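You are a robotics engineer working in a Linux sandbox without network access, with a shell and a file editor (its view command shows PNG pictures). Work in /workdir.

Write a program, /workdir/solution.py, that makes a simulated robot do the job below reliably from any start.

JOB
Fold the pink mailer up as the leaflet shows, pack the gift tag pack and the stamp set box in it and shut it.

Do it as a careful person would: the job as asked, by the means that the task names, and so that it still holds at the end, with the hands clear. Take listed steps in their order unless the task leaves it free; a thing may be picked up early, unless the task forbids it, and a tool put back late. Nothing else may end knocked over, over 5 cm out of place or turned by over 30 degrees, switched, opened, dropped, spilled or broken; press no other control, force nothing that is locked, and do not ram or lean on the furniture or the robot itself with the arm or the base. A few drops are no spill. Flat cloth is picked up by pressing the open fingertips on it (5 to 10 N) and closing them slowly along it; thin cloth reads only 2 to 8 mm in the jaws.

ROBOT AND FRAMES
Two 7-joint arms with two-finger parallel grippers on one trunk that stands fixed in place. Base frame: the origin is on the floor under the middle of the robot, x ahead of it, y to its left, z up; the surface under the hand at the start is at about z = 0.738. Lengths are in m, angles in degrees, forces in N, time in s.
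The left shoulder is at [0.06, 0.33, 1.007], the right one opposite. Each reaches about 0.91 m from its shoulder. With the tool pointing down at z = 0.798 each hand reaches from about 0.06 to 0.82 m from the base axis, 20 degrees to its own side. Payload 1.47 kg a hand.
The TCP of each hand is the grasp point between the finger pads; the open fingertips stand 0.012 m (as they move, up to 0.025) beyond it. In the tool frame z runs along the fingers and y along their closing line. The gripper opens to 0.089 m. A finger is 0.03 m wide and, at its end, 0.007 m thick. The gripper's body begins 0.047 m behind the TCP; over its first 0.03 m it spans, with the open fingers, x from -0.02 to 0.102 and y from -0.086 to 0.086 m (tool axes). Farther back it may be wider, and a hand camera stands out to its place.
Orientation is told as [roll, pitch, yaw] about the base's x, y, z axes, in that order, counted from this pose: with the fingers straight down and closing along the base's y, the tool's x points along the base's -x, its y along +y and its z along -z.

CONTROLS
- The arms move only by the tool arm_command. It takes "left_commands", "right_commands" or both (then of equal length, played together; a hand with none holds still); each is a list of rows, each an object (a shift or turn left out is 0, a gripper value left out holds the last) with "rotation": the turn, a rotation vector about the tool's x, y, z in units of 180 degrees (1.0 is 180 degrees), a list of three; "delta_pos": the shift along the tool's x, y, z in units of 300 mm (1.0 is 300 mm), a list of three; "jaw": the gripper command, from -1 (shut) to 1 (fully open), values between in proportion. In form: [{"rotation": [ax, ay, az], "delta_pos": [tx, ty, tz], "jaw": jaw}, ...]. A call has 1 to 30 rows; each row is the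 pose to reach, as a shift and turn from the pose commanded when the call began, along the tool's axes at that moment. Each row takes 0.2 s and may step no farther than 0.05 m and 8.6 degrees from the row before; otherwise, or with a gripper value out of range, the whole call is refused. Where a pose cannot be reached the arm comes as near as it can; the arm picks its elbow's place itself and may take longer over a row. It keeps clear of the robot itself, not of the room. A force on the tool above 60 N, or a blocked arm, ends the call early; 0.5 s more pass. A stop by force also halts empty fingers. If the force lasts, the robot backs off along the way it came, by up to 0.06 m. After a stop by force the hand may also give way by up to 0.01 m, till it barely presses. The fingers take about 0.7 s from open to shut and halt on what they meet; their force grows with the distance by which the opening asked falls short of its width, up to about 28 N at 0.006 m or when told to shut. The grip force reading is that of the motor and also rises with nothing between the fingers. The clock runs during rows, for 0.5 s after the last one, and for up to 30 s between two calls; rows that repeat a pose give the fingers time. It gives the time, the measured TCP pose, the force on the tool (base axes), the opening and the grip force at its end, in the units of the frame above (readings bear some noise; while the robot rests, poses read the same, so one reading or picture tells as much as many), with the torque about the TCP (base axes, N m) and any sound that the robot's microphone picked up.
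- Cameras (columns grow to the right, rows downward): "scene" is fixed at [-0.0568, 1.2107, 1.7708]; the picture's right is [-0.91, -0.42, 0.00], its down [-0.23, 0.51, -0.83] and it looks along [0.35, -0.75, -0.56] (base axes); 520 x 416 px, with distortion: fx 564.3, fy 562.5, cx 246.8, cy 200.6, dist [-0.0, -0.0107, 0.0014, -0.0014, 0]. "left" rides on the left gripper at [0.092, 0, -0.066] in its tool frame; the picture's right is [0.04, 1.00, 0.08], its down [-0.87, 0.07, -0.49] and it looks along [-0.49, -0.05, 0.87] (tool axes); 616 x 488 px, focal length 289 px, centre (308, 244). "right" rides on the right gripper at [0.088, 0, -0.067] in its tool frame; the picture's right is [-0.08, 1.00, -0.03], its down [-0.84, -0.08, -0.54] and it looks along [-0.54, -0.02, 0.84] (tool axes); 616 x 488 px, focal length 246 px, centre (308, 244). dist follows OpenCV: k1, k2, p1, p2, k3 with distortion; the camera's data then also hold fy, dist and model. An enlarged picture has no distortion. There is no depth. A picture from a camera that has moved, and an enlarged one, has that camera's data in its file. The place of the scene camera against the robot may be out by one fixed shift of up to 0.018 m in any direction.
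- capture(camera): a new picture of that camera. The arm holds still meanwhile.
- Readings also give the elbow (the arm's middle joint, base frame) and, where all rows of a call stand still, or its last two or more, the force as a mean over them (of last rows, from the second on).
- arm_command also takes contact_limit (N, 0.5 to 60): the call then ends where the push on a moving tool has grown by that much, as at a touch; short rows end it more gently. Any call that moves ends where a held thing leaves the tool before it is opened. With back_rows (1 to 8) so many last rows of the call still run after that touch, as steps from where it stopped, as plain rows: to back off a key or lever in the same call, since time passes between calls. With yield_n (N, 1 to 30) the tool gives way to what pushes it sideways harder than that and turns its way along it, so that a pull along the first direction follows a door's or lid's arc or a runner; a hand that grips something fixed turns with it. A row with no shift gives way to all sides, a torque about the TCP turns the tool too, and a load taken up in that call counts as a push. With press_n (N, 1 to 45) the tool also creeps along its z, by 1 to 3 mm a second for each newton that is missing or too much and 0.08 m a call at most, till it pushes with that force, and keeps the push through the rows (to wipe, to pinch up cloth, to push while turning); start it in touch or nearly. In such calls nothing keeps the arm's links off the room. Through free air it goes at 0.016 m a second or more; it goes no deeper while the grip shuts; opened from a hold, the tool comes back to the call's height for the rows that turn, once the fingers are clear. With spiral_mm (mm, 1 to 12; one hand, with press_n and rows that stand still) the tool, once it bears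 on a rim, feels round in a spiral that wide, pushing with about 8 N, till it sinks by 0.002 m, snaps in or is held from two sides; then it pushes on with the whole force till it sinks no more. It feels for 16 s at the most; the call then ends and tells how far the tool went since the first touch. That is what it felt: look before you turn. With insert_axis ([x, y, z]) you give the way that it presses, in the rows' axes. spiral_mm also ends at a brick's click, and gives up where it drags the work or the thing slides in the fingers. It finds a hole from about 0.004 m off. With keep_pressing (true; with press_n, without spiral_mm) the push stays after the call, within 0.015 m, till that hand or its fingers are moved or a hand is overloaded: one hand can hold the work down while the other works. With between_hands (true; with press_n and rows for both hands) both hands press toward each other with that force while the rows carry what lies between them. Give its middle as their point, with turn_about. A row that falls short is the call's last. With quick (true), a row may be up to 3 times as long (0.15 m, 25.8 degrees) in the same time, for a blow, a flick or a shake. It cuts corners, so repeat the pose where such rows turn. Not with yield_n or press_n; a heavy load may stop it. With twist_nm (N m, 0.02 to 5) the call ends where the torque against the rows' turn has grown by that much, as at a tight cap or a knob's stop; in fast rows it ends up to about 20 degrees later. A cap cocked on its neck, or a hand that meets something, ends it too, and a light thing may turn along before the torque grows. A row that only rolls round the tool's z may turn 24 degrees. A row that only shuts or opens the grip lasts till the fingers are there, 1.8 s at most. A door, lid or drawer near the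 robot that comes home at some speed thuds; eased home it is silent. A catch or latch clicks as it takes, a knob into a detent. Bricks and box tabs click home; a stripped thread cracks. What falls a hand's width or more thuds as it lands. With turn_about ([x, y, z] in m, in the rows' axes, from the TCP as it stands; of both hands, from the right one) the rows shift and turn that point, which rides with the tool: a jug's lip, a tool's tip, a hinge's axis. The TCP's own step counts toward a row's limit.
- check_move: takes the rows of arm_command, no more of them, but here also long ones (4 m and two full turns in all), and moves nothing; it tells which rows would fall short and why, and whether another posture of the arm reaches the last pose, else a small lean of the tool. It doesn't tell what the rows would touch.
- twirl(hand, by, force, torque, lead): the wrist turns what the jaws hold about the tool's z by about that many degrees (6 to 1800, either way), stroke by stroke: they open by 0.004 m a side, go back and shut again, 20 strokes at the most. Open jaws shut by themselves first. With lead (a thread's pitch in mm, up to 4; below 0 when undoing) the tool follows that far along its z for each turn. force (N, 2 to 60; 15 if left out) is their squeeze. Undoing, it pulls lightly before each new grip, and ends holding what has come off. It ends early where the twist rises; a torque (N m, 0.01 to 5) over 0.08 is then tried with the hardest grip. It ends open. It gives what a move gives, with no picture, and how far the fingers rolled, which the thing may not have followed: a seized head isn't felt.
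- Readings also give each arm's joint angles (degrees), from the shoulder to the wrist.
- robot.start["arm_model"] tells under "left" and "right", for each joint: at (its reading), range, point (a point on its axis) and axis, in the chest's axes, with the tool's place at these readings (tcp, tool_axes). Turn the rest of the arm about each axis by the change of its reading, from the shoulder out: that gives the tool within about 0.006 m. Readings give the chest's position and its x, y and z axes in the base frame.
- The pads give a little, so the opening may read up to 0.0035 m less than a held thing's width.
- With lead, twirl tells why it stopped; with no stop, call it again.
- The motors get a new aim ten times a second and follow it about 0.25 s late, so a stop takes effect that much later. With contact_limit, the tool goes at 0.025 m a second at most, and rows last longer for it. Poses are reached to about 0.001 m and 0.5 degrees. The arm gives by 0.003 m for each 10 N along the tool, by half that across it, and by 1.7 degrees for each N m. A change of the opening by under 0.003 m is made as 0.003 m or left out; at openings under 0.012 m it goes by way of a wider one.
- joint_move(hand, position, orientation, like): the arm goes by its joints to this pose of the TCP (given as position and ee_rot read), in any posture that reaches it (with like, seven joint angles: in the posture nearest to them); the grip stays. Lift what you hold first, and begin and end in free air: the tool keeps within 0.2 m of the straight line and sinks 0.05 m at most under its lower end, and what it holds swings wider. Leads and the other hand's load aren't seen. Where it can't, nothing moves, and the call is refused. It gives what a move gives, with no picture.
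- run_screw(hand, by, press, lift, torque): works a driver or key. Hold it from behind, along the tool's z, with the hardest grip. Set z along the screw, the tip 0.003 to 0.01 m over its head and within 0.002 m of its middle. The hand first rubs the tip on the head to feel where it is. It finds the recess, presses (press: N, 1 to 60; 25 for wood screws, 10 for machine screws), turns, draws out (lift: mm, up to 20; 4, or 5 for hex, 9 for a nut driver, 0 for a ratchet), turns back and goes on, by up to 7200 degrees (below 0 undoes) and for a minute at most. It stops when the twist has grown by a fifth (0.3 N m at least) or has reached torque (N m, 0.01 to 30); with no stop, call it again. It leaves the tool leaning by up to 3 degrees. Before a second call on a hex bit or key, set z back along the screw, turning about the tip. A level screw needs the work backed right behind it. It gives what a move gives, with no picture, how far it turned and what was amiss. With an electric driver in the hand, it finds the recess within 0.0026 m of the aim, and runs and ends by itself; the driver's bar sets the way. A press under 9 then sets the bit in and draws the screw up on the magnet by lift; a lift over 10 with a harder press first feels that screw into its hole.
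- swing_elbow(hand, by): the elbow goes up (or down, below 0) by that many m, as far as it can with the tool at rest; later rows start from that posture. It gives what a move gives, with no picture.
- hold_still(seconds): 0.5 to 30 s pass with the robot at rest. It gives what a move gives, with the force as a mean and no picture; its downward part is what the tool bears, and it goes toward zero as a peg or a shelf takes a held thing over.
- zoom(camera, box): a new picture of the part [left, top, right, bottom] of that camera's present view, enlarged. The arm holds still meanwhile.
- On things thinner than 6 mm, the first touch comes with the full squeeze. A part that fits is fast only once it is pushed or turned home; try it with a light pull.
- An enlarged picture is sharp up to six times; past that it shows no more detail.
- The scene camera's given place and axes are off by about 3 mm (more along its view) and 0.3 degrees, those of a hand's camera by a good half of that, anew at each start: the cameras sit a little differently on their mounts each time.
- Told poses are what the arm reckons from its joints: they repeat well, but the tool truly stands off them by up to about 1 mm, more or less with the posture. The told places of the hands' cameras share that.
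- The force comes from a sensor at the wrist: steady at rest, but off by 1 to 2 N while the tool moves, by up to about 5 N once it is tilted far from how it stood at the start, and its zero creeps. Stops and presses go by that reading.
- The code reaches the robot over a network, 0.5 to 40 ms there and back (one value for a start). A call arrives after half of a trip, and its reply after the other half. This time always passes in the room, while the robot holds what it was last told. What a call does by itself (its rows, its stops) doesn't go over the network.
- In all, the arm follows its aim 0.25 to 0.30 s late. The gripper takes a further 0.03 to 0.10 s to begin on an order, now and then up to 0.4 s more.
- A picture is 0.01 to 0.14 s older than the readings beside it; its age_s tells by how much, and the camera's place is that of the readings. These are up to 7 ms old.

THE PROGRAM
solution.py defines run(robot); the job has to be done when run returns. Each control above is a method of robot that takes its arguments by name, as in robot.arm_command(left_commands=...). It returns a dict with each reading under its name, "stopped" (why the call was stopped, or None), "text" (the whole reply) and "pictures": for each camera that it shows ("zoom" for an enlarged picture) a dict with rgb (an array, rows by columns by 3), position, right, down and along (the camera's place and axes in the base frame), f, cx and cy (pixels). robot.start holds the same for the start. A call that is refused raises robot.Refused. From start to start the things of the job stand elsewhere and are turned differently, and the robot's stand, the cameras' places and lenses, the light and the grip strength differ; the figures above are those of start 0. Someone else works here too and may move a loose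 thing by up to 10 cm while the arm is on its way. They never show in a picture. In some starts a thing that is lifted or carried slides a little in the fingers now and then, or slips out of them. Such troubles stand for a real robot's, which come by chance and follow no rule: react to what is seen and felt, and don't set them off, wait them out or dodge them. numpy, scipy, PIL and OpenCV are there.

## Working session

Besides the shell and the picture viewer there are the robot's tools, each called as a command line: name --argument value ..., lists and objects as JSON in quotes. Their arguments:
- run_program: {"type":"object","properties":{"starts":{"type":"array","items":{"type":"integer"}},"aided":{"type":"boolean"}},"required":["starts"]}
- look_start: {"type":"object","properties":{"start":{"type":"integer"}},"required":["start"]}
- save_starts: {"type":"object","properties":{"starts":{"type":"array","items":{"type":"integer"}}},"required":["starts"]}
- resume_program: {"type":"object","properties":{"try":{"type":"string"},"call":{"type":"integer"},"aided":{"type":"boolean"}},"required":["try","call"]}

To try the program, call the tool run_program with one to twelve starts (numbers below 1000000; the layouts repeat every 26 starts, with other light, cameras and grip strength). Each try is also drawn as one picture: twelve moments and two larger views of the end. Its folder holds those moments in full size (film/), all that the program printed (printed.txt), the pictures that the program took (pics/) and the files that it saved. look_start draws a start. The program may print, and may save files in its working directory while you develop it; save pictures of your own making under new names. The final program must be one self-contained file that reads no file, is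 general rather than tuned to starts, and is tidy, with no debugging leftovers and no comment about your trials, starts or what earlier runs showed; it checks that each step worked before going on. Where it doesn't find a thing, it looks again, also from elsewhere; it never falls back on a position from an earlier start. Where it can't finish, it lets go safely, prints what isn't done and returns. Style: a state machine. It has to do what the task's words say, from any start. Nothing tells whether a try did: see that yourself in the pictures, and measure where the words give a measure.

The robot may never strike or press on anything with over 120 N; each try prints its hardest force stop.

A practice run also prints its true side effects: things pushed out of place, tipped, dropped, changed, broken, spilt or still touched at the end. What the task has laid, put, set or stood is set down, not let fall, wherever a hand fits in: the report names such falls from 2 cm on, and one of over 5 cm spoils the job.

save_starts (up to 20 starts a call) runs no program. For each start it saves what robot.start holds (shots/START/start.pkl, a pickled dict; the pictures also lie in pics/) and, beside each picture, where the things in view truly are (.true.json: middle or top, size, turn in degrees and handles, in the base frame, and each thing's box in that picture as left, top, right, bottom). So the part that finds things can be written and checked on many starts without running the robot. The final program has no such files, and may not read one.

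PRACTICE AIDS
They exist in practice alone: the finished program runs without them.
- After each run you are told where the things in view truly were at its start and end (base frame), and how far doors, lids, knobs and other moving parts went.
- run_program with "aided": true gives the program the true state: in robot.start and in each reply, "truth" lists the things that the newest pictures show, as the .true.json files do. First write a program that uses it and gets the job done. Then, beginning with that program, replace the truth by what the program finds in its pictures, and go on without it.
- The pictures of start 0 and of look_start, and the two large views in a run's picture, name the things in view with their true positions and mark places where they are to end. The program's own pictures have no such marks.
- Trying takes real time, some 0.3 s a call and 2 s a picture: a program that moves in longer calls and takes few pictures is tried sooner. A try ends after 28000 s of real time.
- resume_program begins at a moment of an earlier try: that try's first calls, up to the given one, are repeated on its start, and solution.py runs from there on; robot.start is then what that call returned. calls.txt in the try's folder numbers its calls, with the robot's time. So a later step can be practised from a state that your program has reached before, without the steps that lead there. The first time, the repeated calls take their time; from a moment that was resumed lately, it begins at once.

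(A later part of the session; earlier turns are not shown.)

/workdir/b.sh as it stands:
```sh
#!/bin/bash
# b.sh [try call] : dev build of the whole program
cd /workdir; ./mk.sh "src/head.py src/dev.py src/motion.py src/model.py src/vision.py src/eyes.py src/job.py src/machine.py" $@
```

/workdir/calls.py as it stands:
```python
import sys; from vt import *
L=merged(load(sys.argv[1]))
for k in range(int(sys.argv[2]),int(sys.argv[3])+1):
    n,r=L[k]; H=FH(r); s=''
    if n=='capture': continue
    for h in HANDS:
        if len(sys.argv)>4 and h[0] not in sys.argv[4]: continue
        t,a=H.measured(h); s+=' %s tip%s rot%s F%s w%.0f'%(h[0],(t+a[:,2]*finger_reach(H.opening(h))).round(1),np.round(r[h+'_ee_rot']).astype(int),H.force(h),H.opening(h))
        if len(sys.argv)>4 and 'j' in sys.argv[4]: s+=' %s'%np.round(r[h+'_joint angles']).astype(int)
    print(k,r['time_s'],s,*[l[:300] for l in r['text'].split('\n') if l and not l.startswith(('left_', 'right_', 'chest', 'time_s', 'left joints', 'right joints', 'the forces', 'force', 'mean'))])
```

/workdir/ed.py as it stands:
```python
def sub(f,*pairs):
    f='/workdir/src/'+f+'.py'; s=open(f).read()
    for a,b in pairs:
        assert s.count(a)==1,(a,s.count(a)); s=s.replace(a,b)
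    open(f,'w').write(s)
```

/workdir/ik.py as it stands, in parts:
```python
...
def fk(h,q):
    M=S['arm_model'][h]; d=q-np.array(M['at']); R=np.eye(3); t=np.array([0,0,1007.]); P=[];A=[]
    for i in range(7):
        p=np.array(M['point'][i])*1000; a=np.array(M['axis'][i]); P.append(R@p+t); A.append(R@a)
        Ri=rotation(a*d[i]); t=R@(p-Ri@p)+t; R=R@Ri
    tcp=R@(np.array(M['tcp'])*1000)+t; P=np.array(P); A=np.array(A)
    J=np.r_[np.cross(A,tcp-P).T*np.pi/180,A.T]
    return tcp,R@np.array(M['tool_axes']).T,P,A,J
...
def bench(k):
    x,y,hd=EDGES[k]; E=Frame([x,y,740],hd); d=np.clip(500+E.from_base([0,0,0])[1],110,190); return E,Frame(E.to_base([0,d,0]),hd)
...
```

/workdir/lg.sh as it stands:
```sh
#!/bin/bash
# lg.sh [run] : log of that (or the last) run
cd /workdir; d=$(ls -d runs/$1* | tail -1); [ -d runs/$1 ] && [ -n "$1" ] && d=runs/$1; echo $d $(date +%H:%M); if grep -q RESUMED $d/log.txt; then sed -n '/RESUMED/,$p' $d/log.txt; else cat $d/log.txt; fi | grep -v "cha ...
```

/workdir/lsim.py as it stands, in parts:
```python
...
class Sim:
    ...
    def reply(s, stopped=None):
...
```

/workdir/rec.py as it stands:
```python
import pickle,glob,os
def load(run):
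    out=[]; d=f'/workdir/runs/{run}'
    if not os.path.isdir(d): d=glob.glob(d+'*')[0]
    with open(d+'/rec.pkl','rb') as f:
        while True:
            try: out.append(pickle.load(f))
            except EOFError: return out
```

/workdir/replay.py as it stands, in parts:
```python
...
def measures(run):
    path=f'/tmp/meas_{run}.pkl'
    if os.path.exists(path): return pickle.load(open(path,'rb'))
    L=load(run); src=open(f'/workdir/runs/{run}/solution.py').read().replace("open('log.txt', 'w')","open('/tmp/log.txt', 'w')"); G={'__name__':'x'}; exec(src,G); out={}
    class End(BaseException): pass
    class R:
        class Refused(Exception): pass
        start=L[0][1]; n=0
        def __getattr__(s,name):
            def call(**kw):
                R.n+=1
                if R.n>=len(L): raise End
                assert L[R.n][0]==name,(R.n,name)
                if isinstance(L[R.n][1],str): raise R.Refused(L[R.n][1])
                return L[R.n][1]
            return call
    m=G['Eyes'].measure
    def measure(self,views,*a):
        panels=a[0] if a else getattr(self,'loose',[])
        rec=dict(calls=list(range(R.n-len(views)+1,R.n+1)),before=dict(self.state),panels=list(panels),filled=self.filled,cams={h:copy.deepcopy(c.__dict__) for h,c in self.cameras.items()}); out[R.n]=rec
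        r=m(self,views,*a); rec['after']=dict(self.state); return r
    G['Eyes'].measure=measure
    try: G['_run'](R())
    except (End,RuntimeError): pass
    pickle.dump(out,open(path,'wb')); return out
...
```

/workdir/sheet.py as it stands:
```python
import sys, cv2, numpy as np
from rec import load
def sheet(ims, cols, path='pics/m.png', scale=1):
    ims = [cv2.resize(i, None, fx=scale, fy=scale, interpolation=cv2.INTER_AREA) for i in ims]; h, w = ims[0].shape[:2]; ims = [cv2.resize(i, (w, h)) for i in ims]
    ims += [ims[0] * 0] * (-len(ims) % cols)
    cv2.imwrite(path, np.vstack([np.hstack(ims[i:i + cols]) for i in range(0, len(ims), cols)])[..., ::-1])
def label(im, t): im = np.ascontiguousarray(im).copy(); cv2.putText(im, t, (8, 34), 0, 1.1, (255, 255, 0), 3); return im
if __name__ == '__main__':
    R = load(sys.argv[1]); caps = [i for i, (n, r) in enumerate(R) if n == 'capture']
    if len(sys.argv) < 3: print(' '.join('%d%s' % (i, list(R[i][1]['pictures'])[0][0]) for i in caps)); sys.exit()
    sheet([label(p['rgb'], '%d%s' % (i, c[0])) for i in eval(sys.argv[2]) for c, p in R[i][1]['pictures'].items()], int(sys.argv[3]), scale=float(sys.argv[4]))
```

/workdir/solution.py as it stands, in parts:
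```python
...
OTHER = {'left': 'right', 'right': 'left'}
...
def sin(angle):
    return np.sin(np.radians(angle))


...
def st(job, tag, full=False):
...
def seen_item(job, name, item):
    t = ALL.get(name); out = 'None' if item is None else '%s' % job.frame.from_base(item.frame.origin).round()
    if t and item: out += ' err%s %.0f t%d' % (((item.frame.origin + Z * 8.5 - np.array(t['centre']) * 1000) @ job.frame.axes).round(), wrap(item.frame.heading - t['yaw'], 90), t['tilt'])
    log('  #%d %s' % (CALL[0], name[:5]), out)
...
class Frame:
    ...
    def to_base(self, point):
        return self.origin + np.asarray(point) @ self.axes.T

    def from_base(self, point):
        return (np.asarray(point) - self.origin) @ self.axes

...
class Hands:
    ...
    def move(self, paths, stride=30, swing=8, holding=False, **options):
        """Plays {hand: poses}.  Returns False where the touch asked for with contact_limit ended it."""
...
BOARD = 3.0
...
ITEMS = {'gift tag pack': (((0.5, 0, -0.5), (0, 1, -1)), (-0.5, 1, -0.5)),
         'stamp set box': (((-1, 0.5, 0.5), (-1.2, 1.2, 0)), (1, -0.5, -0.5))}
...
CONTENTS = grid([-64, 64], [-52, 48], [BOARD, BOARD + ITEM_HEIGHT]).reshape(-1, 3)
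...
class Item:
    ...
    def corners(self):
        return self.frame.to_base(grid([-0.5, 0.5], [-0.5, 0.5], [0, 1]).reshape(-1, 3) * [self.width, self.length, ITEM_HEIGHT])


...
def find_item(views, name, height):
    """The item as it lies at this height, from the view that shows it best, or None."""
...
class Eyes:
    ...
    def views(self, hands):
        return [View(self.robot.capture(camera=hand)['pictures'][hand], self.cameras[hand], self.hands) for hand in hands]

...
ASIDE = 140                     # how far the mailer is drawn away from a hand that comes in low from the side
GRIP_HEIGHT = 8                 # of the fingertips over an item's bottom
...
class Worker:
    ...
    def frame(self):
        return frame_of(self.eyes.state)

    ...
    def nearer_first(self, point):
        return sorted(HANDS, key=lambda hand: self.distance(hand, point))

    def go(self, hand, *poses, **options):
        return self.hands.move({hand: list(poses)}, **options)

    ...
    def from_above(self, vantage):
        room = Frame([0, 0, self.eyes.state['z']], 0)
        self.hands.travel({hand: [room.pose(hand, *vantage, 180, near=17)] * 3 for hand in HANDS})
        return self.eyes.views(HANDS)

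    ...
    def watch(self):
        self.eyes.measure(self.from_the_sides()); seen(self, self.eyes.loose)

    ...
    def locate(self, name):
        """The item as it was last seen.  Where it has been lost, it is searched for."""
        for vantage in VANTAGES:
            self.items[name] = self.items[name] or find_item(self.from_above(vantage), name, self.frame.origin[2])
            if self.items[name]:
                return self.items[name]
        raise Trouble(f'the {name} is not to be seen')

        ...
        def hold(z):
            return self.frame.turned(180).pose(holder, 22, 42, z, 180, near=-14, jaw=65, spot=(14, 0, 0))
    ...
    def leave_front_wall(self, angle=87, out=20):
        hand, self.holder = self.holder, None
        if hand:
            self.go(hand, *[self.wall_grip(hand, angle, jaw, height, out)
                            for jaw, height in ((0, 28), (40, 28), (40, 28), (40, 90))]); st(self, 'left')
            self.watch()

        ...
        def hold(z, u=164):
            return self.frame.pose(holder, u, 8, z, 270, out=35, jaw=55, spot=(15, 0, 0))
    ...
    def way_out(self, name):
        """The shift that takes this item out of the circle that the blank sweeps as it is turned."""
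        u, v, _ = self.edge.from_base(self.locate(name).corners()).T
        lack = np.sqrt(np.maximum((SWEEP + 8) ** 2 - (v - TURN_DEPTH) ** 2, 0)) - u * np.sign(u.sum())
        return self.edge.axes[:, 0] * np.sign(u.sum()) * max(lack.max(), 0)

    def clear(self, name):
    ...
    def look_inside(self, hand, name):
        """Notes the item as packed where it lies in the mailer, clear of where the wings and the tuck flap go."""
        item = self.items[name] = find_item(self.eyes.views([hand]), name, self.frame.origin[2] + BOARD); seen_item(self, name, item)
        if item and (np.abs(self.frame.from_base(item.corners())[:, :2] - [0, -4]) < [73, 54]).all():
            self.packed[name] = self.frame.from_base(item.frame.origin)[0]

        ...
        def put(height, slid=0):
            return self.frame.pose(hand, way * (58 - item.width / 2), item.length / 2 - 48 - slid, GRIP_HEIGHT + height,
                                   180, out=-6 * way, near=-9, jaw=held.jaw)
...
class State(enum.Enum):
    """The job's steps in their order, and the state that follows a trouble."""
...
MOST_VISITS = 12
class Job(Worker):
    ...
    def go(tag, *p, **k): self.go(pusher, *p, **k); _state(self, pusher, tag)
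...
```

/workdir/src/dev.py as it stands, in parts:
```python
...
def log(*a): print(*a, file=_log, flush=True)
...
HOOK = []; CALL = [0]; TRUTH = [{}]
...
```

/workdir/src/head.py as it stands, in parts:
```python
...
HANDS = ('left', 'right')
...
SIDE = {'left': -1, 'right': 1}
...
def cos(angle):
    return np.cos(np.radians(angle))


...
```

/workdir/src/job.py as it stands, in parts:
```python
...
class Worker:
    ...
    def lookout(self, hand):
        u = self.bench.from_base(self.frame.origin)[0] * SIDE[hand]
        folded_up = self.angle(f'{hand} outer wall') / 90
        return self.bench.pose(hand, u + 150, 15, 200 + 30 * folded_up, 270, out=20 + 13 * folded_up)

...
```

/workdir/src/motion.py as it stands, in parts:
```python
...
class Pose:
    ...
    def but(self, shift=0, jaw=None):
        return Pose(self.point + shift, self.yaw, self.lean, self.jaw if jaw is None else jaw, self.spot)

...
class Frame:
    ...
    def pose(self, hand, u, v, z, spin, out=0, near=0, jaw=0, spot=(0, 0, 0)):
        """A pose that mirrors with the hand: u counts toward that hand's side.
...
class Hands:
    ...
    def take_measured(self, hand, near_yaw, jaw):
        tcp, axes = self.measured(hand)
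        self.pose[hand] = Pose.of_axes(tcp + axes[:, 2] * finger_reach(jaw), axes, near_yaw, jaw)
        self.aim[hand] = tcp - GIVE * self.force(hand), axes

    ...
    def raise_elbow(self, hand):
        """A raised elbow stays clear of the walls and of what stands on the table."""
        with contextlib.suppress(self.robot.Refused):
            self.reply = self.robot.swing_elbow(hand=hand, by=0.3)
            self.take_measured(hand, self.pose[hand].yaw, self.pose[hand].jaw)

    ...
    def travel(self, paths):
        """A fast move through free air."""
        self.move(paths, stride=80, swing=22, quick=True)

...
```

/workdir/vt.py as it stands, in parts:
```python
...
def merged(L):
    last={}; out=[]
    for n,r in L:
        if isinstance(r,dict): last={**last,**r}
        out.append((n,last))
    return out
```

```bash
cd /workdir && cat > /tmp/ns.py <<'E'
import sys; sys.path.insert(0,'/workdir')
from ik import *
def swivel(h,q):
    P=fk(h,q)[2]; s,e,w=P[1],P[3],P[5]; a=(w-s)/np.linalg.norm(w-s); up=Z-a*a[2]; up/=np.linalg.norm(up); d=e-s-a*((e-s)@a)
    return SIDE[h]*np.degrees(np.arctan2(np.cross(up,d)@a,up@d))
for run in sys.argv[1:]:
  L=merged(load(run)); txt=open(f'runs/{run}/log.txt').read(); import re
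  tags={int(a):b for a,b in re.findall(r'^#(\d+) \d+s (\S+ ?[a-z]*)',txt,re.M)}
  for h in HANDS:
    last=0; print(run,h,end=': ')
    for k,(n,r) in enumerate(L):
        if n=='capture' or isinstance(r,str): continue
        q=np.array(r[h+'_joint angles']); s=swivel(h,q)
        if abs(s-last)>9: print('#%d%s %s %d (j3 %d j4 %d j7 %d)'%(k,'*'*(n=='swing_elbow'),tags.get(k,''),s,q[2],q[3],q[6]),end='; '); last=s
    print()
E
python3 /tmp/ns.py 051_start12 051_start9 051_start11 047_start8
```

```text
051_start12 left: #0  10 (j3 -36 j4 115 j7 -146); #6  -2 (j3 -17 j4 108 j7 83); #183  10 (j3 -21 j4 114 j7 28); #186  -9 (j3 -23 j4 89 j7 -11); #201  11 (j3 -23 j4 113 j7 28); #204  -10 (j3 -26 j4 89 j7 -12); #222  12 (j3 -26 j4 113 j7 29); #240  -6 (j3 -36 j4 107 j7 71); #243  -15 (j3 -30 j4 98 j7 79); 
051_start12 right: #0  44 (j3 -50 j4 119 j7 -132); #2*  10 (j3 -18 j4 121 j7 -154); #3  -2 (j3 5 j4 114 j7 18); #24 folded  14 (j3 51 j4 137 j7 113); #30  -9 (j3 20 j4 158 j7 56); #33  0 (j3 3 j4 128 j7 96); #41 turned  -16 (j3 -25 j4 95 j7 114); #43  3 (j3 -26 j4 128 j7 101); #113 lifted  -6 (j3 -20 j4 135 j7 -44); #129  4 (j3 -24 j4 129 j7 87); #135  -6 (j3 -19 j4 115 j7 94); #164  4 (j3 -24 j4 129 j7 87); #226  -7 (j3 -34 j4 128 j7 -73); #240  12 (j3 -44 j4 130 j7 92); #247  0 (j3 -36 j4 120 j7 98); #252 tuck folded -17 (j3 -24 j4 112 j7 -30); #254  0 (j3 -57 j4 119 j7 97); #259 TROUBLE fold 49 (j3 -86 j4 145 j7 -134); #272  0 (j3 -51 j4 119 j7 98); 
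051_start9 left: #0  27 (j3 -42 j4 127 j7 -142); #1*  14 (j3 -27 j4 128 j7 -151); #3  0 (j3 0 j4 114 j7 21); #53 turned  -23 (j3 -35 j4 96 j7 107); #55  5 (j3 -40 j4 126 j7 100); #79  -9 (j3 -17 j4 92 j7 93); #97  2 (j3 -21 j4 125 j7 97); #108 ear folded -8 (j3 -22 j4 134 j7 -58); #115  2 (j3 -22 j4 125 j7 98); #120  12 (j3 -36 j4 160 j7 -42); #122 lifted  -13 (j3 -36 j4 131 j7 -46); #144  7 (j3 -43 j4 126 j7 94); #149  20 (j3 -52 j4 160 j7 -38); #151 level  -23 (j3 -57 j4 123 j7 -16); #152 down  -40 (j3 -61 j4 108 j7 8); #169  -24 (j3 -76 j4 120 j7 -1); #170  -33 (j3 -108 j4 122 j7 71); #173* held  -16 (j3 -118 j4 124 j7 79); #177 level  13 (j3 -135 j4 128 j7 11); #178 down  23 (j3 -136 j4 109 j7 57); 
051_start9 right: #12  11 (j3 21 j4 110 j7 91); #18  1 (j3 14 j4 111 j7 86); #31  12 (j3 23 j4 101 j7 33); #45  1 (j3 11 j4 111 j7 87); #87 ear folded 11 (j3 23 j4 123 j7 -51); #94  1 (j3 10 j4 111 j7 87); #122 lifted  11 (j3 21 j4 107 j7 84); 
051_start11 left: #9  13 (j3 19 j4 80 j7 102); #48  3 (j3 12 j4 102 j7 81); #58  14 (j3 20 j4 78 j7 82); #75  5 (j3 17 j4 100 j7 95); #85  19 (j3 37 j4 113 j7 -23); #86 ear folded 31 (j3 45 j4 113 j7 -37); #92  19 (j3 36 j4 113 j7 -24); #93  4 (j3 15 j4 100 j7 95); #121 lifted  15 (j3 22 j4 90 j7 95); #144  4 (j3 16 j4 100 j7 95); #156 lifted  17 (j3 28 j4 108 j7 -17); #160 down  4 (j3 6 j4 74 j7 37); #252 wing up 18 (j3 31 j4 111 j7 -141); #256  1 (j3 3 j4 93 j7 94); 
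051_start11 right: #0  -29 (j3 42 j4 118 j7 148); #2*  -14 (j3 25 j4 118 j7 158); #6  -3 (j3 8 j4 137 j7 79); #9  13 (j3 18 j4 69 j7 -35); #16  4 (j3 9 j4 121 j7 0); #32  -17 (j3 71 j4 156 j7 103); #45  1 (j3 -5 j4 137 j7 88); #53 turned  -21 (j3 -38 j4 111 j7 99); #55  19 (j3 -44 j4 138 j7 103); #58  0 (j3 6 j4 149 j7 123); #74  16 (j3 -33 j4 146 j7 50); #78  -16 (j3 -32 j4 100 j7 80); #95 left  -6 (j3 -32 j4 126 j7 87); #96  14 (j3 -37 j4 138 j7 99); #106  -5 (j3 -50 j4 145 j7 -53); #107 ear folded -14 (j3 -43 j4 145 j7 -66); #114  6 (j3 -19 j4 137 j7 93); #119  25 (j3 -50 j4 167 j7 -37); #121 lifted  -18 (j3 -52 j4 138 j7 -57); #124 level  -4 (j3 -39 j4 140 j7 -17); #125 down  -15 (j3 -44 j4 129 j7 19); #136  -5 (j3 -46 j4 132 j7 20); #140  7 (j3 -50 j4 138 j7 16); #141  19 (j3 -42 j4 137 j7 88); #147  -6 (j3 -36 j4 129 j7 84); #178  20 (j3 -43 j4 137 j7 90); #181  -10 (j3 -68 j4 113 j7 -11); #182  -20 (j3 -55 j4 122 j7 -21); #194  -7 (j3 -52 j4 125 j7 29); #196  30 (j3 -54 j4 138 j7 98); #221  16 (j3 -49 j4 134 j7 103); #224  72 (j3 -85 j4 161 j7 -67); #228  15 (j3 -47 j4 134 j7 102); #233  68 (j3 -88 j4 169 j7 -108); #238  9 (j3 -35 j4 133 j7 98); #244  -11 (j3 -31 j4 114 j7 97); #262  18 (j3 -41 j4 137 j7 88); #268  1 (j3 -8 j4 125 j7 135); #281  12 (j3 -30 j4 137 j7 82); 
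047_start8 left: #0  -22 (j3 41 j4 122 j7 158); #3  -10 (j3 21 j4 114 j7 13); #9  9 (j3 26 j4 115 j7 101); #18  -3 (j3 14 j4 131 j7 75); #21  20 (j3 27 j4 70 j7 -38); #28  4 (j3 12 j4 128 j7 12); #44  -7 (j3 21 j4 169 j7 115); #52  1 (j3 16 j4 151 j7 117); #55  32 (j3 -33 j4 181 j7 96); #58  46 (j3 -70 j4 132 j7 121); #62  56 (j3 -83 j4 135 j7 1); #66 turned  30 (j3 -131 j4 106 j7 148); #71  1 (j3 -15 j4 157 j7 127); #86 released  11 (j3 -55 j4 167 j7 151); #89  32 (j3 -54 j4 146 j7 61); #119* held  11 (j3 -41 j4 133 j7 92); #121  -15 (j3 -61 j4 139 j7 -56); #124  -25 (j3 -52 j4 137 j7 -69); #129  -42 (j3 -112 j4 128 j7 59); #132* held  -6 (j3 -154 j4 132 j7 78); #136 lifted  11 (j3 -147 j4 134 j7 -38); #148  -4 (j3 -110 j4 134 j7 0); #149  -17 (j3 -128 j4 129 j7 62); #155  16 (j3 -121 j4 129 j7 106); #164 lifted  26 (j3 -121 j4 131 j7 92); #182  -17 (j3 -127 j4 128 j7 62); #185  3 (j3 -123 j4 116 j7 -58); #186  14 (j3 -132 j4 124 j7 -43); #200  -11 (j3 -139 j4 129 j7 64); #230 tuck folded 28 (j3 -141 j4 121 j7 -35); #231  17 (j3 -141 j4 122 j7 -73); #232  -8 (j3 -136 j4 128 j7 81); #238 wing up 10 (j3 -137 j4 144 j7 -156); #242  -9 (j3 -133 j4 128 j7 80); #248  20 (j3 -134 j4 115 j7 128); #266  38 (j3 -66 j4 133 j7 101); #272  9 (j3 -36 j4 125 j7 135); #273 caged  0 (j3 -39 j4 126 j7 125); #274 half  -10 (j3 -41 j4 118 j7 110); #285  22 (j3 -57 j4 132 j7 87); 
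047_start8 right: #16 slid  13 (j3 19 j4 93 j7 0); #18  3 (j3 12 j4 102 j7 103); #44  15 (j3 19 j4 72 j7 38); #58  2 (j3 8 j4 104 j7 97); #101 ear folded 19 (j3 31 j4 115 j7 -47); #108  1 (j3 7 j4 104 j7 97); #165  14 (j3 24 j4 113 j7 -31); #168 down  -1 (j3 -1 j4 75 j7 38); #255  8 (j3 29 j4 130 j7 -145); #257 wing pinched 17 (j3 30 j4 110 j7 -146); #260  1 (j3 3 j4 95 j7 98); 
```

```bash
cd /workdir && python3 - <<'E'
from ed import sub
sub('motion',('''    def raise_elbow(self, hand):
        """A raised elbow stays clear of the walls and of what stands on the table."""
        with contextlib.suppress(self.robot.Refused):
            self.reply = self.robot.swing_elbow(hand=hand, by=0.3)
            self.take_measured(hand, self.pose[hand].yaw, self.pose[hand].jaw)
''','''    def raise_elbow(self, hand):
        """Untwists the upper arm, which keeps the elbow clear of the walls and of what stands on the table."""
        with contextlib.suppress(self.robot.Refused):
            if abs(self.reply[f'{hand}_joint angles'][2]) > 20:
                self.reply = self.robot.swing_elbow(hand=hand, by=0.3)
                self.take_measured(hand, self.pose[hand].yaw, self.pose[hand].jaw)
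            pan, tilt, twist, *others = self.reply[f'{hand}_joint angles']
            if abs(twist) > 20:
                self.reply = self.robot.joint_move(hand=hand, position=self.reply[f'{hand}_position'],
                                                   orientation=self.reply[f'{hand}_ee_rot'],
                                                   like=[pan + twist, float(tilt * cos(twist)), 0, *others])
                self.take_measured(hand, self.pose[hand].yaw, self.pose[hand].jaw); log('  #%d untwist' % CALL[0], hand[0], '%.0f>%.0f' % (twist, self.reply[f'{hand}_joint angles'][2]))
'''))
sub('job',('''        self.hands.travel({hand: [self.lookout(hand)] * 3 for hand in free})
        return''','''        self.hands.travel({hand: [self.lookout(hand)] * 3 for hand in free})
        for hand in free:
            self.hands.raise_elbow(hand)
        return'''),
('''    def from_the_sides(self):''','''    def aside(self, hand):
        """Where an idle hand leaves the other one room over the mailer."""
        return self.lookout(hand).but(self.bench.axes[:, 0] * SIDE[hand] * 130)

    def from_the_sides(self):'''),
('''        self.hands.travel({idle: [self.lookout(idle).but(self.bench.axes[:, 0] * SIDE[idle] * 130)]})''','''        self.hands.travel({idle: [self.aside(idle)]})'''))
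E
cat > src/xold.py <<'E'
def use_old(run, upto):
    """until call upto, the methods are those of that run"""
    src = open(f'/workdir/runs/{run}/solution.py').read(); import re as _re
    for cls in ('Hands', 'Eyes', 'Worker', 'Job'):
        m = _re.search(r'^class %s\b.*?(?=^\S)' % cls + '', src[src.index('class ' + cls):].replace('class ' + cls, 'class ' + cls, 1) , _re.S | _re.M)
        a = src.index('\nclass ' + cls); a = src.index('\n', a + 1); b = a + _re.search(r'\n\S', src[a:]).start()
        ns = {}; exec('class O:' + src[a:b], globals(), ns); C = globals()[cls]
        for name, old in vars(ns['O']).items():
            if callable(old) and not name.startswith('__'):
                new = vars(C).get(name, old)
                setattr(C, name, (lambda o, n: lambda *a, **k: (o if CALL[0] < upto else n)(*a, **k))(old, new))
E
cat > r.sh <<'E'
#!/bin/bash
# r.sh TRY CALL [patch] : dev build that replays TRY's own methods up to CALL and goes on with the present ones
cd /workdir; echo "use_old('$1', $2)" > /tmp/uo.py
./mk.sh "src/head.py src/dev.py src/motion.py src/model.py src/vision.py src/eyes.py src/job.py src/machine.py src/xold.py /tmp/uo.py $3" $1 $2
E
chmod +x r.sh; cat > src/xv.py <<'E'
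def _hook(tag):
    if CALL[0] == 257 and tag == 'held': JOB[0].hands.raise_elbow('right'); log(JOB[0].hands.reply['text'][-300:], JOB[0].hands.reply['time_s'])
HOOK.append(_hook)
E
./r.sh 051_start12 257 src/xv.py
```

```text
(no output)
```

resume_program --try "051_start12" --call 257 --aided true

```text
start 12: the program ran to its end; ended at 447 s after 60 calls; force stops 0; side effects: none; picture: runs/053_start12/film.png
truly, at the start (base frame, m): pink mailer middle [0.54, -0.027, 0.743], turned -100.0 degrees; gift tag pack middle [0.655, 0.308, 0.751], turned -158.0 degrees; pink mailer inside top [0.544, -0.028, 0.745], turned -100.0 degrees; stamp set box middle [0.516, -0.34, 0.751], turned -18.0 degrees; pink mailer left front ear middle [0.477, 0.095, 0.743], turned to -0.0 degrees (shut 90.0, open 0.0); pink mailer left wall top middle [0.567, 0.123, 0.743], turned to 0.0 degrees (shut 90.0, open 0.0); pink mailer left outer wall middle [0.561, 0.09, 0.743], turned to -0.0 degrees (shut 90.0, open 0.0); pink mailer left inner wall middle [0.573, 0.156, 0.743], turned to 0.0 degrees (shut 90.0, open 0.0); pink mailer right inner wall middle [0.506, -0.21, 0.743], turned to 0.0 degrees (shut 90.0, open 0.0); pink mailer right front ear middle [0.438, -0.119, 0.743], turned to -0.0 degrees (shut 90.0, open 0.0); pink mailer front wall middle [0.457, -0.012, 0.743], turned to 0.0 degrees (shut 90.0, open 0.0); pink mailer right wall top middle [0.512, -0.177, 0.743], turned to 0.0 degrees (shut 90.0, open 0.0); pink mailer right outer wall middle [0.518, -0.144, 0.743], turned to -0.0 degrees (shut 90.0, open 0.0); pink mailer left back ear middle [0.641, 0.065, 0.743], turned to 0.0 degrees (shut 90.0, open 0.0); pink mailer right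 back ear middle [0.602, -0.149, 0.743], turned to 0.0 degrees (shut 90.0, open 0.0); pink mailer back wall middle [0.623, -0.042, 0.743], turned to -0.0 degrees (shut 90.0, open 0.0)
truly, at the end (base frame, m): pink mailer right wall top middle [0.526, 0.063, 0.805], turned to 86.4 degrees (shut 90.0, open 0.0); pink mailer left wall top middle [0.5, -0.106, 0.805], turned to 81.0 degrees (shut 90.0, open 0.0); pink mailer right lid wing middle [0.523, 0.054, 0.78], turned to 92.4 degrees (shut 90.0, open 0.0); pink mailer left lid wing middle [0.501, -0.097, 0.78], turned to 92.3 degrees (shut 90.0, open 0.0); pink mailer right outer wall middle [0.526, 0.066, 0.774], turned to 89.6 degrees (shut 90.0, open 0.0); pink mailer left outer wall middle [0.5, -0.109, 0.774], turned to 89.6 degrees (shut 90.0, open 0.0); pink mailer right inner wall middle [0.525, 0.059, 0.775], turned to 92.9 degrees (shut 90.0, open 0.0); pink mailer left inner wall middle [0.501, -0.102, 0.775], turned to 98.3 degrees (shut 90.0, open 0.0); pink mailer lid middle [0.513, -0.022, 0.802], turned to 91.3 degrees (shut 90.0, open 0.0); pink mailer front wall middle [0.567, -0.03, 0.773], turned to 89.2 degrees (shut 90.0, open 0.0); pink mailer back wall middle [0.46, -0.014, 0.774], turned to 91.2 degrees (shut 90.0, open 0.0); plastic cup middle [0.473, -0.523, 0.792], turned -56.0 degrees; glue bottle middle [0.595, 0.501, 0.829], turned 92.0 degrees
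truly, parts that move: pink mailer left front ear turns from 90 (shut) to 0 (open) degrees: -0 at the start, -33.3 to 152.6 on the way, 89.5 at the end; pink mailer left wall top turns from 90 (shut) to 0 (open) degrees: 0 at the start, 0 to 97 on the way, 81 at the end; pink mailer left outer wall turns from 90 (shut) to 0 (open) degrees: -0 at the start, -0 to 90.4 on the way, 89.6 at the end; pink mailer left inner wall turns from 90 (shut) to 0 (open) degrees: 0 at the start, 0 to 109.3 on the way, 98.3 at the end; pink mailer right inner wall turns from 90 (shut) to 0 (open) degrees: 0 at the start, 0 to 100.6 on the way, 92.9 at the end; pink mailer right front ear turns from 90 (shut) to 0 (open) degrees: -0 at the start, -33.3 to 153.2 on the way, 89.5 at the end; pink mailer front wall turns from 90 (shut) to 0 (open) degrees: 0 at the start, 0 to 148.3 on the way, 89.2 at the end; pink mailer right wall top turns from 90 (shut) to 0 (open) degrees: 0 at the start, -0.4 to 99.2 on the way, 86.4 at the end
While packing the items: stopped in row 13 (left hand): the held thing left the tool; the commanded pose is now the measured one
While packing the items: a finger met something beside the gift tag pack
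The mailer is folded, packed and shut.
```

```bash
cd /workdir && ./lg.sh; python3 calls.py 053_start12 256 262 rj
```

```text
runs/053_start12 11:01
=== RESUMED
#257 353s held L:F(0 1 5)e(0 0 1) M(525 118 744) -9 right hand out of reach, approached as far as the arm can: row 1
  #259 untwist r -57>-35
 0.5]
right_moment: [0.08, 0.02, 0.0]
right_grip_width: 0.0
right_finger_force: 23.1
right_joint angles: [58.0, 0.6, -34.8, 120.2, 39.1, 47.6, 98.2]
right_elbow: [0.1099, 0.3071, 1.3]
chest position: [0.0001, 0.0001, 1.0069]
chest axes: [[1.0, 0.0, 0.0001], [0.0, 1.0, 0.0], [0.0001, 0.0, 1.0]] 365.3
#262 370s wing up L:F(-3 0 5)e(-3 0 1) R:F(3 -1 -1)e(0 1 0) M(525 121 747) -9 t3 fw=91 rlw=93
#263 372s wing pinched L:F(-3 0 5)e(-3 0 1) R:F(3 0 -1)e(0 0 1) M(525 121 744) -10 fw=88 lid=0 rlw=162 tf=61
  #268 untwist r -38>-38
  #269 see rlw=104/93?
#270 384s left M(526 118 743) -9 rlw=93
  #273 untwist l -39>-2
  #275 untwist r -38>-38
#281 395s gripped 2.9 M(526 117 743) -8 fw=90
#282 398s held R:F(-1 0 3)e(1 0 0) M(481 -160 744) -9 t1
#285 403s wing up L:F(-4 0 1)e(-2 1 0) R:F(3 1 4)e(3 1 1) M(481 -162 746) -9 t2 llw=91 lid=3
#286 404s wing pinched L:F(-4 1 2)e(-1 0 1) R:F(3 -1 4)e(3 0 0) M(481 -162 743) -9 fw=88 llw=163 lid=0
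  #290 see llw=96/93
#291 414s held R:F(0 0 3)e(-1 0 0) M(503 -21 743) -9
#293 417s left M(504 -21 743) -9 llw=92
  #296 untwist r -40>-6
#301 425s behind M(504 -21 743) -9
#303 429s caged L:F(-1 1 1) R:F(1 0 3)e(0 0 2) M(504 -21 743) -9 bw=91 lid=13 tf=105
#304 431s half L:F(-1 -2 1)e(0 -1 0) R:F(0 3 4)e(0 2 1) M(502 -21 743) -9 lid=47 tf=119
#305 432s over L:F(-1 -3 1)e(0 -1 0) R:F(0 4 2)e(1 2 1) M(501 -21 743) -9 lid=59
#306 433s entered L:F(-1 -3 2)e(0 -1 0) R:F(0 3 2)e(0 2 0) M(501 -21 743) -9 lid=69 tf=113
#307 437s in L:F(-1 1 1) M(511 -21 743) -8 lid=74 tf=102
#308 438s down L:F(-1 1 1) R:F(1 -1 3)e(0 1 2) M(512 -22 743) -8 lid=86 tf=94
#309 439s up L:F(-1 1 1) R:F(0 0 0)e(0 0 -2) M(512 -22 743) -8
#311 441s pressed 62 L:F(-1 1 1) R:F(3 -2 11) M(514 -21 743) -8 lid=91 tf=88
  #317 see lid=90/91 tf=90/88?
DONE
ARM l u334 z435 j3 39 j4 155 j5 119 j7 147
ARM r u427 z437 j3 61 j4 162 j5 119 j7 150
real time 140
256 352.0  r tip[515.9 -33.5 970.8] rot[  0 -33  81] F[-0.1 -0.2 -0.5] w0 [ 80   1 -57 120  40  48  98]
257 352.8  r tip[515.9 -33.4 970.7] rot[  0 -33  81] F[-0.1 -0.3 -0.7] w0 [ 80   1 -57 120  40  48  98] right hand out of reach, approached as far as the arm can: row 1
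258 363.4  r tip[515.9 -33.4 970.5] rot[  0 -33  81] F[ 0.  -0.4 -0.4] w0 [ 80   1 -57 120  40  48  98] right hand out of reach, approached as far as the arm can: row 1
259 365.3  r tip[515.7 -33.5 969.9] rot[  0 -33  81] F[-0.2 -0.2 -0.5] w0 [ 58   1 -35 120  39  48  98]
261 368.0  r tip[409.9 -11.6 901.7] rot[  0  72 -98] F[-0.3 -0.7 -1. ] w0 [  54   -1  -36  150  103   60 -148]
262 370.4  r tip[464.1  49.1 859.5] rot[  0  72 -99] F[-1.3 -3.2 -1.4] w60 [  60   21  -36  135  116   69 -148]
```

View /workdir/runs/053_start12/film.png

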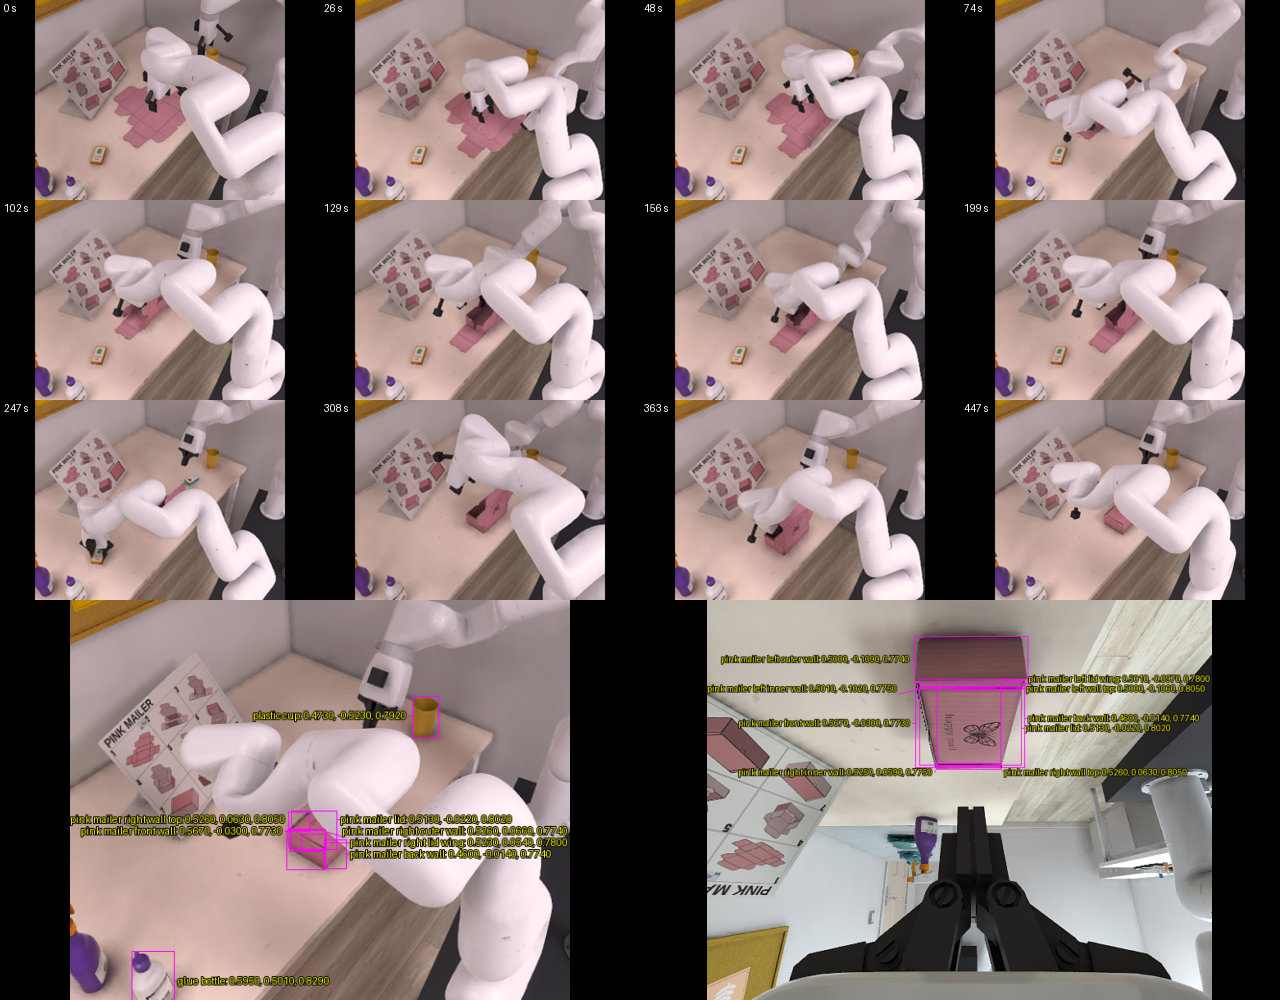

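```bash
cd /workdir; grep -n "raise_elbow" -A12 src/motion.py | head -30; python3 calls.py 051_start12 172 210 l | cut -c1-200; python3 sheet.py 051_start12
```

```text
108:    def raise_elbow(self, hand):
109-        """Untwists the upper arm, which keeps the elbow clear of the walls and of what stands on the table."""
110-        with contextlib.suppress(self.robot.Refused):
111-            if abs(self.reply[f'{hand}_joint angles'][2]) > 20:
112-                self.reply = self.robot.swing_elbow(hand=hand, by=0.3)
113-                self.take_measured(hand, self.pose[hand].yaw, self.pose[hand].jaw)
114-            pan, tilt, twist, *others = self.reply[f'{hand}_joint angles']
115-            if abs(twist) > 20:
116-                self.reply = self.robot.joint_move(hand=hand, position=self.reply[f'{hand}_position'],
117-                                                   orientation=self.reply[f'{hand}_ee_rot'],
118-                                                   like=[pan + twist, float(tilt * cos(twist)), 0, *others])
119-                self.take_measured(hand, self.pose[hand].yaw, self.pose[hand].jaw); log('  #%d untwist' % CALL[0], hand[0], '%.0f>%.0f' % (twist, self.reply[f'{hand}_joint angles'][2]))
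120-
172 246.9  l tip[652.8 310.5 749.6] rot[  0  -5 112] F[-0.5 -0.1 -0.1] w47
174 249.9  l tip[544.4  65.8 830.2] rot[ -5  -9 161] F[-0.1  0.1 -0.3] w43 stopped in row 13 (left hand): the held thing left the tool; the commanded pose is now the measured one
175 251.0  l tip[544.2  65.8 830.2] rot[ -5  -9 161] F[-0.5 -0.1  0.1] w58
176 252.2  l tip[547.1  62.3 859.8] rot[ -5  -9 161] F[-0.3 -0.1  0.1] w58
177 253.3  l tip[550.9  57.9 889.9] rot[ -5  -9 161] F[ 0.1 -0.3 -0.3] w58
178 254.4  l tip[554.2  54.6 918.7] rot[ -5  -9 161] F[-0.7 -0.3  0. ] w58
179 255.5  l tip[557.8  50.5 948.6] rot[ -5  -9 161] F[ 0.1 -0.3  0.1] w58
180 257.5  l tip[540.6 124.1 971.3] rot[  0 -33 -99] F[0.1 0.7 0.7] w0
183 259.6  l tip[ 499.9  200.1 1101.4] rot[   0   17 -180] F[ 0.   0.1 -0.2] w0
186 261.9  l tip[569.5 112.2 941.6] rot[  0  -5 150] F[-0.3 -0.2  0. ] w74
187 264.3  l tip[569.7 112.1 810.9] rot[  0  -5 150] F[-0.4 -0.2  0. ] w74
189 265.2  l tip[567.  114.1 771.2] rot[  0  -5 151] F[-0.7 -0.2  0.1] w74
190 266.6  l tip[568.  113.  764.5] rot[  0  -4 151] F[-0.2 -0.4  2.6] w72 stopped in row 4 (left hand): the force on the tool changed by as much as was asked; the commanded pose now lies on the row's
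191 267.8  l tip[567.1 113.7 765.3] rot[  0  -5 151] F[-0.7  0.6  2.5] w88
192 268.9  l tip[569.3 112.3 795. ] rot[  0  -5 151] F[-0.2 -0.3  0.4] w88
193 270.1  l tip[570.9 111.  824.5] rot[  0  -5 151] F[-0.3 -0.1  0.1] w88
194 271.2  l tip[573.2 110.2 855. ] rot[  0  -5 151] F[-0.5 -0.3  0. ] w88
195 272.3  l tip[575.7 108.7 884.8] rot[  0  -5 151] F[-0.2  0.   0.2] w88
196 273.4  l tip[575.1 108.4 914.4] rot[  0  -5 151] F[-0.2  0.  -0.2] w88
197 274.6  l tip[575.  108.6 944.6] rot[  0  -5 151] F[-0.2 -0.1  0.3] w88
198 276.7  l tip[541.2 124.6 971.7] rot[  0 -33 -99] F[0.2 0.9 0.9] w0
201 278.8  l tip[ 500.1  199.7 1101.8] rot[   0   17 -180] F[0.1 0.1 0. ] w0
204 281.0  l tip[570.1 111.7 943.1] rot[  0  -5 151] F[-0.4 -0.1  0.2] w74
205 283.3  l tip[570.  111.1 810.2] rot[  0  -5 151] F[-0.3  0.2  0. ] w74
207 284.3  l tip[566.7 114.2 771.2] rot[  0  -5 151] F[-0.4 -0.2  0.1] w74
208 285.6  l tip[567.  113.9 752.9] rot[  1  -5 151] F[0.  0.7 3.1] w74
209 287.8  l tip[566.5 113.4 749.2] rot[  0  -5 151] F[-0.2  0.1  0.2] w47
4l 5r 7l 8r 10l 11r 17l 18r 20l 21r 34l 35r 38l 39r 44l 45r 47l 48r 68l 69r 71l 72r 76l 86l 89l 90r 92l 93r 97r 107r 110r 130r 133l 134r 136l 137r 141l 159l 162l 165l 166r 169l 173r 181l 182r 184l 185r 188l 199l 200r 202l 203r 206l 210r 212l 213l 218l 220l 221r 223l 224r 227r 231l 233r 234r 239r 241l 242r 244l 245r 249r 255r 258r 273l 274r
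```

```bash
cd /workdir && python3 - <<'E'
from ed import sub
sub('motion',('''            if abs(self.reply[f'{hand}_joint angles'][2]) > 20:
''','''            _, tilt, twist, *_ = self.reply[f'{hand}_joint angles']
            if abs(twist) > 20 and abs(tilt * sin(twist)) > 5:
'''),('''            if abs(twist) > 20:
                self.reply = self.robot.joint_move''','''            if abs(twist) > 25:
                self.reply = self.robot.joint_move'''))
sub('job',('''    def from_above(self, vantage):
''','''    def from_above(self, vantage):
        self.leave_front_wall()
'''),
('''    def take(self, name):
        """Grips an item across its width.  Returns the hand and the item."""
        def at(z, jaw):
            return item.frame.pose(hand, 0, 0, z, 180, near=-5, jaw=item.width + jaw)
        item = self.locate(name)
        hand = 'right' if self.bench.from_base(item.frame.origin)[0] > 0 else 'left'
        for _ in range(3):
            self.hands.travel({hand: [at(200, 26)]})
            self.hands.travel({hand: [at(70, 26)] * 4})
            aim, item = item, find_item(self.eyes.views([hand]), name, self.frame.origin[2])
''','''    def inside(self, item):
        return (np.abs(self.frame.from_base(item.frame.origin)[:2]) < [80, 52]).all()

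    def hand_for(self, item):
        return 'right' if self.bench.from_base(item.frame.origin)[0] > 0 else 'left'

    def take(self, name):
        """Grips an item across its width.  Returns the hand and the item."""
        def at(z, jaw):
            return item.frame.pose(hand, 0, 0, z, 180, out, near, jaw=item.width + jaw)
        item = self.locate(name)
        hand = self.hand_for(item)
        out, near, play = 0, -5, 26
        if self.inside(item):
            out, near, play = -0.2 * SIDE[hand] * self.frame.from_base(item.frame.origin)[0], -9, 10
            self.hands.travel({OTHER[hand]: [self.aside(OTHER[hand])]})
        for _ in range(3):
            self.hands.travel({hand: [at(200, play)]})
            self.hands.travel({hand: [at(70, play)] * 4})
            aim, item = item, find_item(self.eyes.views([hand]), name, item.frame.origin[2])
'''),
('''        self.go(hand, at(30, 26))
        if not self.go(hand, at(GRIP_HEIGHT + 3, 26), stride=5, contact_limit=8):''','''        self.go(hand, at(30, play))
        if not self.go(hand, at(GRIP_HEIGHT + 3, play), stride=5, contact_limit=8):'''),
('''        """Notes the item as packed where it lies in the mailer, clear of where the wings and the tuck flap go."""
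        item = self.items[name] = find_item(self.eyes.views([hand]), name, self.frame.origin[2] + BOARD); seen_item(self, name, item)
        if item and (np.abs(self.frame.from_base(item.corners())[:, :2] - [0, -4]) < [73, 54]).all():
            self.packed[name] = self.frame.from_base(item.frame.origin)[0]
''','''        """Notes the item as packed where it lies in one half of the mailer, clear of the wings and the tuck flap."""
        self.hands.move({hand: [self.frame.pose(hand, 0, -8, 125, 180, near=-3, jaw=70)] * 3,
                         OTHER[hand]: [self.aside(OTHER[hand])]})
        item = self.items[name] = find_item(self.eyes.views([hand]), name, self.frame.origin[2] + BOARD); seen_item(self, name, item)
        if item:
            u, v, _ = self.frame.from_base(item.corners()).T
            if np.abs(u).max() < 74 and np.abs(v + 5).max() < 55 and (self.packed or u.min() * u.max() > 0):
                self.packed[name] = u.mean()
        self.watch()
'''),
('''        self.go(hand, held.but(Z * 80), put(82, -15), put(77), put(77), holding=True); st(self, 'above')
''','''        self.hands.move({hand: [held.but(Z * 80), self.past_the_wing(put(82, -9), held), put(82, -9), put(77), put(77)],
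                         OTHER[hand]: [self.aside(OTHER[hand])]}, holding=True); st(self, 'above')
'''),
('''        self.go(hand, *[self.frame.pose(hand, 0, -8, 125, 180, near=-3, jaw=70)] * 3)
        self.look_inside(hand, name)
        self.watch()
''','''        self.look_inside(hand, name)
'''),
('''    def pack(self, name):
''','''    def past_the_wing(self, pose, other):
        """The pose at which the way between one over the mailer and another one has passed the lid's wing."""
        across = self.frame.axes[:, 0]
        return pose.but(across * np.clip((other.point - pose.point) @ across, -180, 180))

    def pack(self, name):
'''),
('''                rise = max(self.hands.pose[hand].point[2] - taken.point[2], 0)
                self.go(hand, self.hands.pose[hand].but(Z * (80 - rise)), taken.but(Z * 80), taken.but(Z * 25))
''','''                raised = self.hands.pose[hand].but(Z * (taken.point[2] + 80 - self.hands.pose[hand].point[2]))
                self.go(hand, raised, self.past_the_wing(raised, taken), taken.but(Z * 80), taken.but(Z * 25))
'''))
sub('machine',('''        self.hold(self.holder or hand)
        return State.PACK

    def on_pack(self):
        for name in ITEMS:
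            if name not in self.packed:
                self.pack(name)
                return State.PACK
        return State.FLAPS
''','''        return State.PACK

    def on_pack(self):
        nearer = self.nearer_first(self.bench.origin)[0]
        for name in ITEMS:
            if self.eyes.filled and name not in self.packed and not self.items[name]:
                self.leave_front_wall()
                self.look_inside(nearer, name)
            if name in self.packed:
                continue
            item = self.locate(name)
            if not self.inside(item) and np.linalg.norm(self.way_out(name)) > 50:
                self.hold(OTHER[self.hand_for(item)], ASIDE)
                self.clear(name)
            elif np.linalg.norm(self.frame.to_base(CONTENTS) - self.bench.to_base(CONTENTS), axis=1).max() > 25:
                self.hold(self.holder or nearer)
            else:
                self.pack(name)
            return State.PACK
        return State.FLAPS
'''),
('''MOST_VISITS = 12
''','''MOST_VISITS = 16                # of one step
MOST_RECOVERIES = 5             # in one step
'''),
('''    while state is not State.DONE and visits[state] < MOST_VISITS:
        visits[state] += 1
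        if state is not State.RECOVER:
            job.step = state
''','''    while state is not State.DONE:
        if state is not State.RECOVER:
            job.step = state
        visits[state, job.step] += 1
        if visits[state, job.step] > (MOST_RECOVERIES if state is State.RECOVER else MOST_VISITS):
            break
'''))
sub('dev',("""    if visits[state] >= limit[state.name] + visits[State.RECOVER] or visits[State.RECOVER] >= 3: raise RuntimeError('guard ' + state.name)""",
"""    n = visits[State.RECOVER, state]
    if visits[state, state] >= limit[state.name] + 3 * n or n >= 3: raise RuntimeError('guard ' + state.name)"""),("SIDE_WALLS=3, PACK=5, FLAPS=5, SHUT=2","SIDE_WALLS=4, PACK=6, FLAPS=5, SHUT=3"))
E
./b.sh && python3 -c "import ast;ast.parse(open('solution.py').read())"
```

```text
(no output)
```

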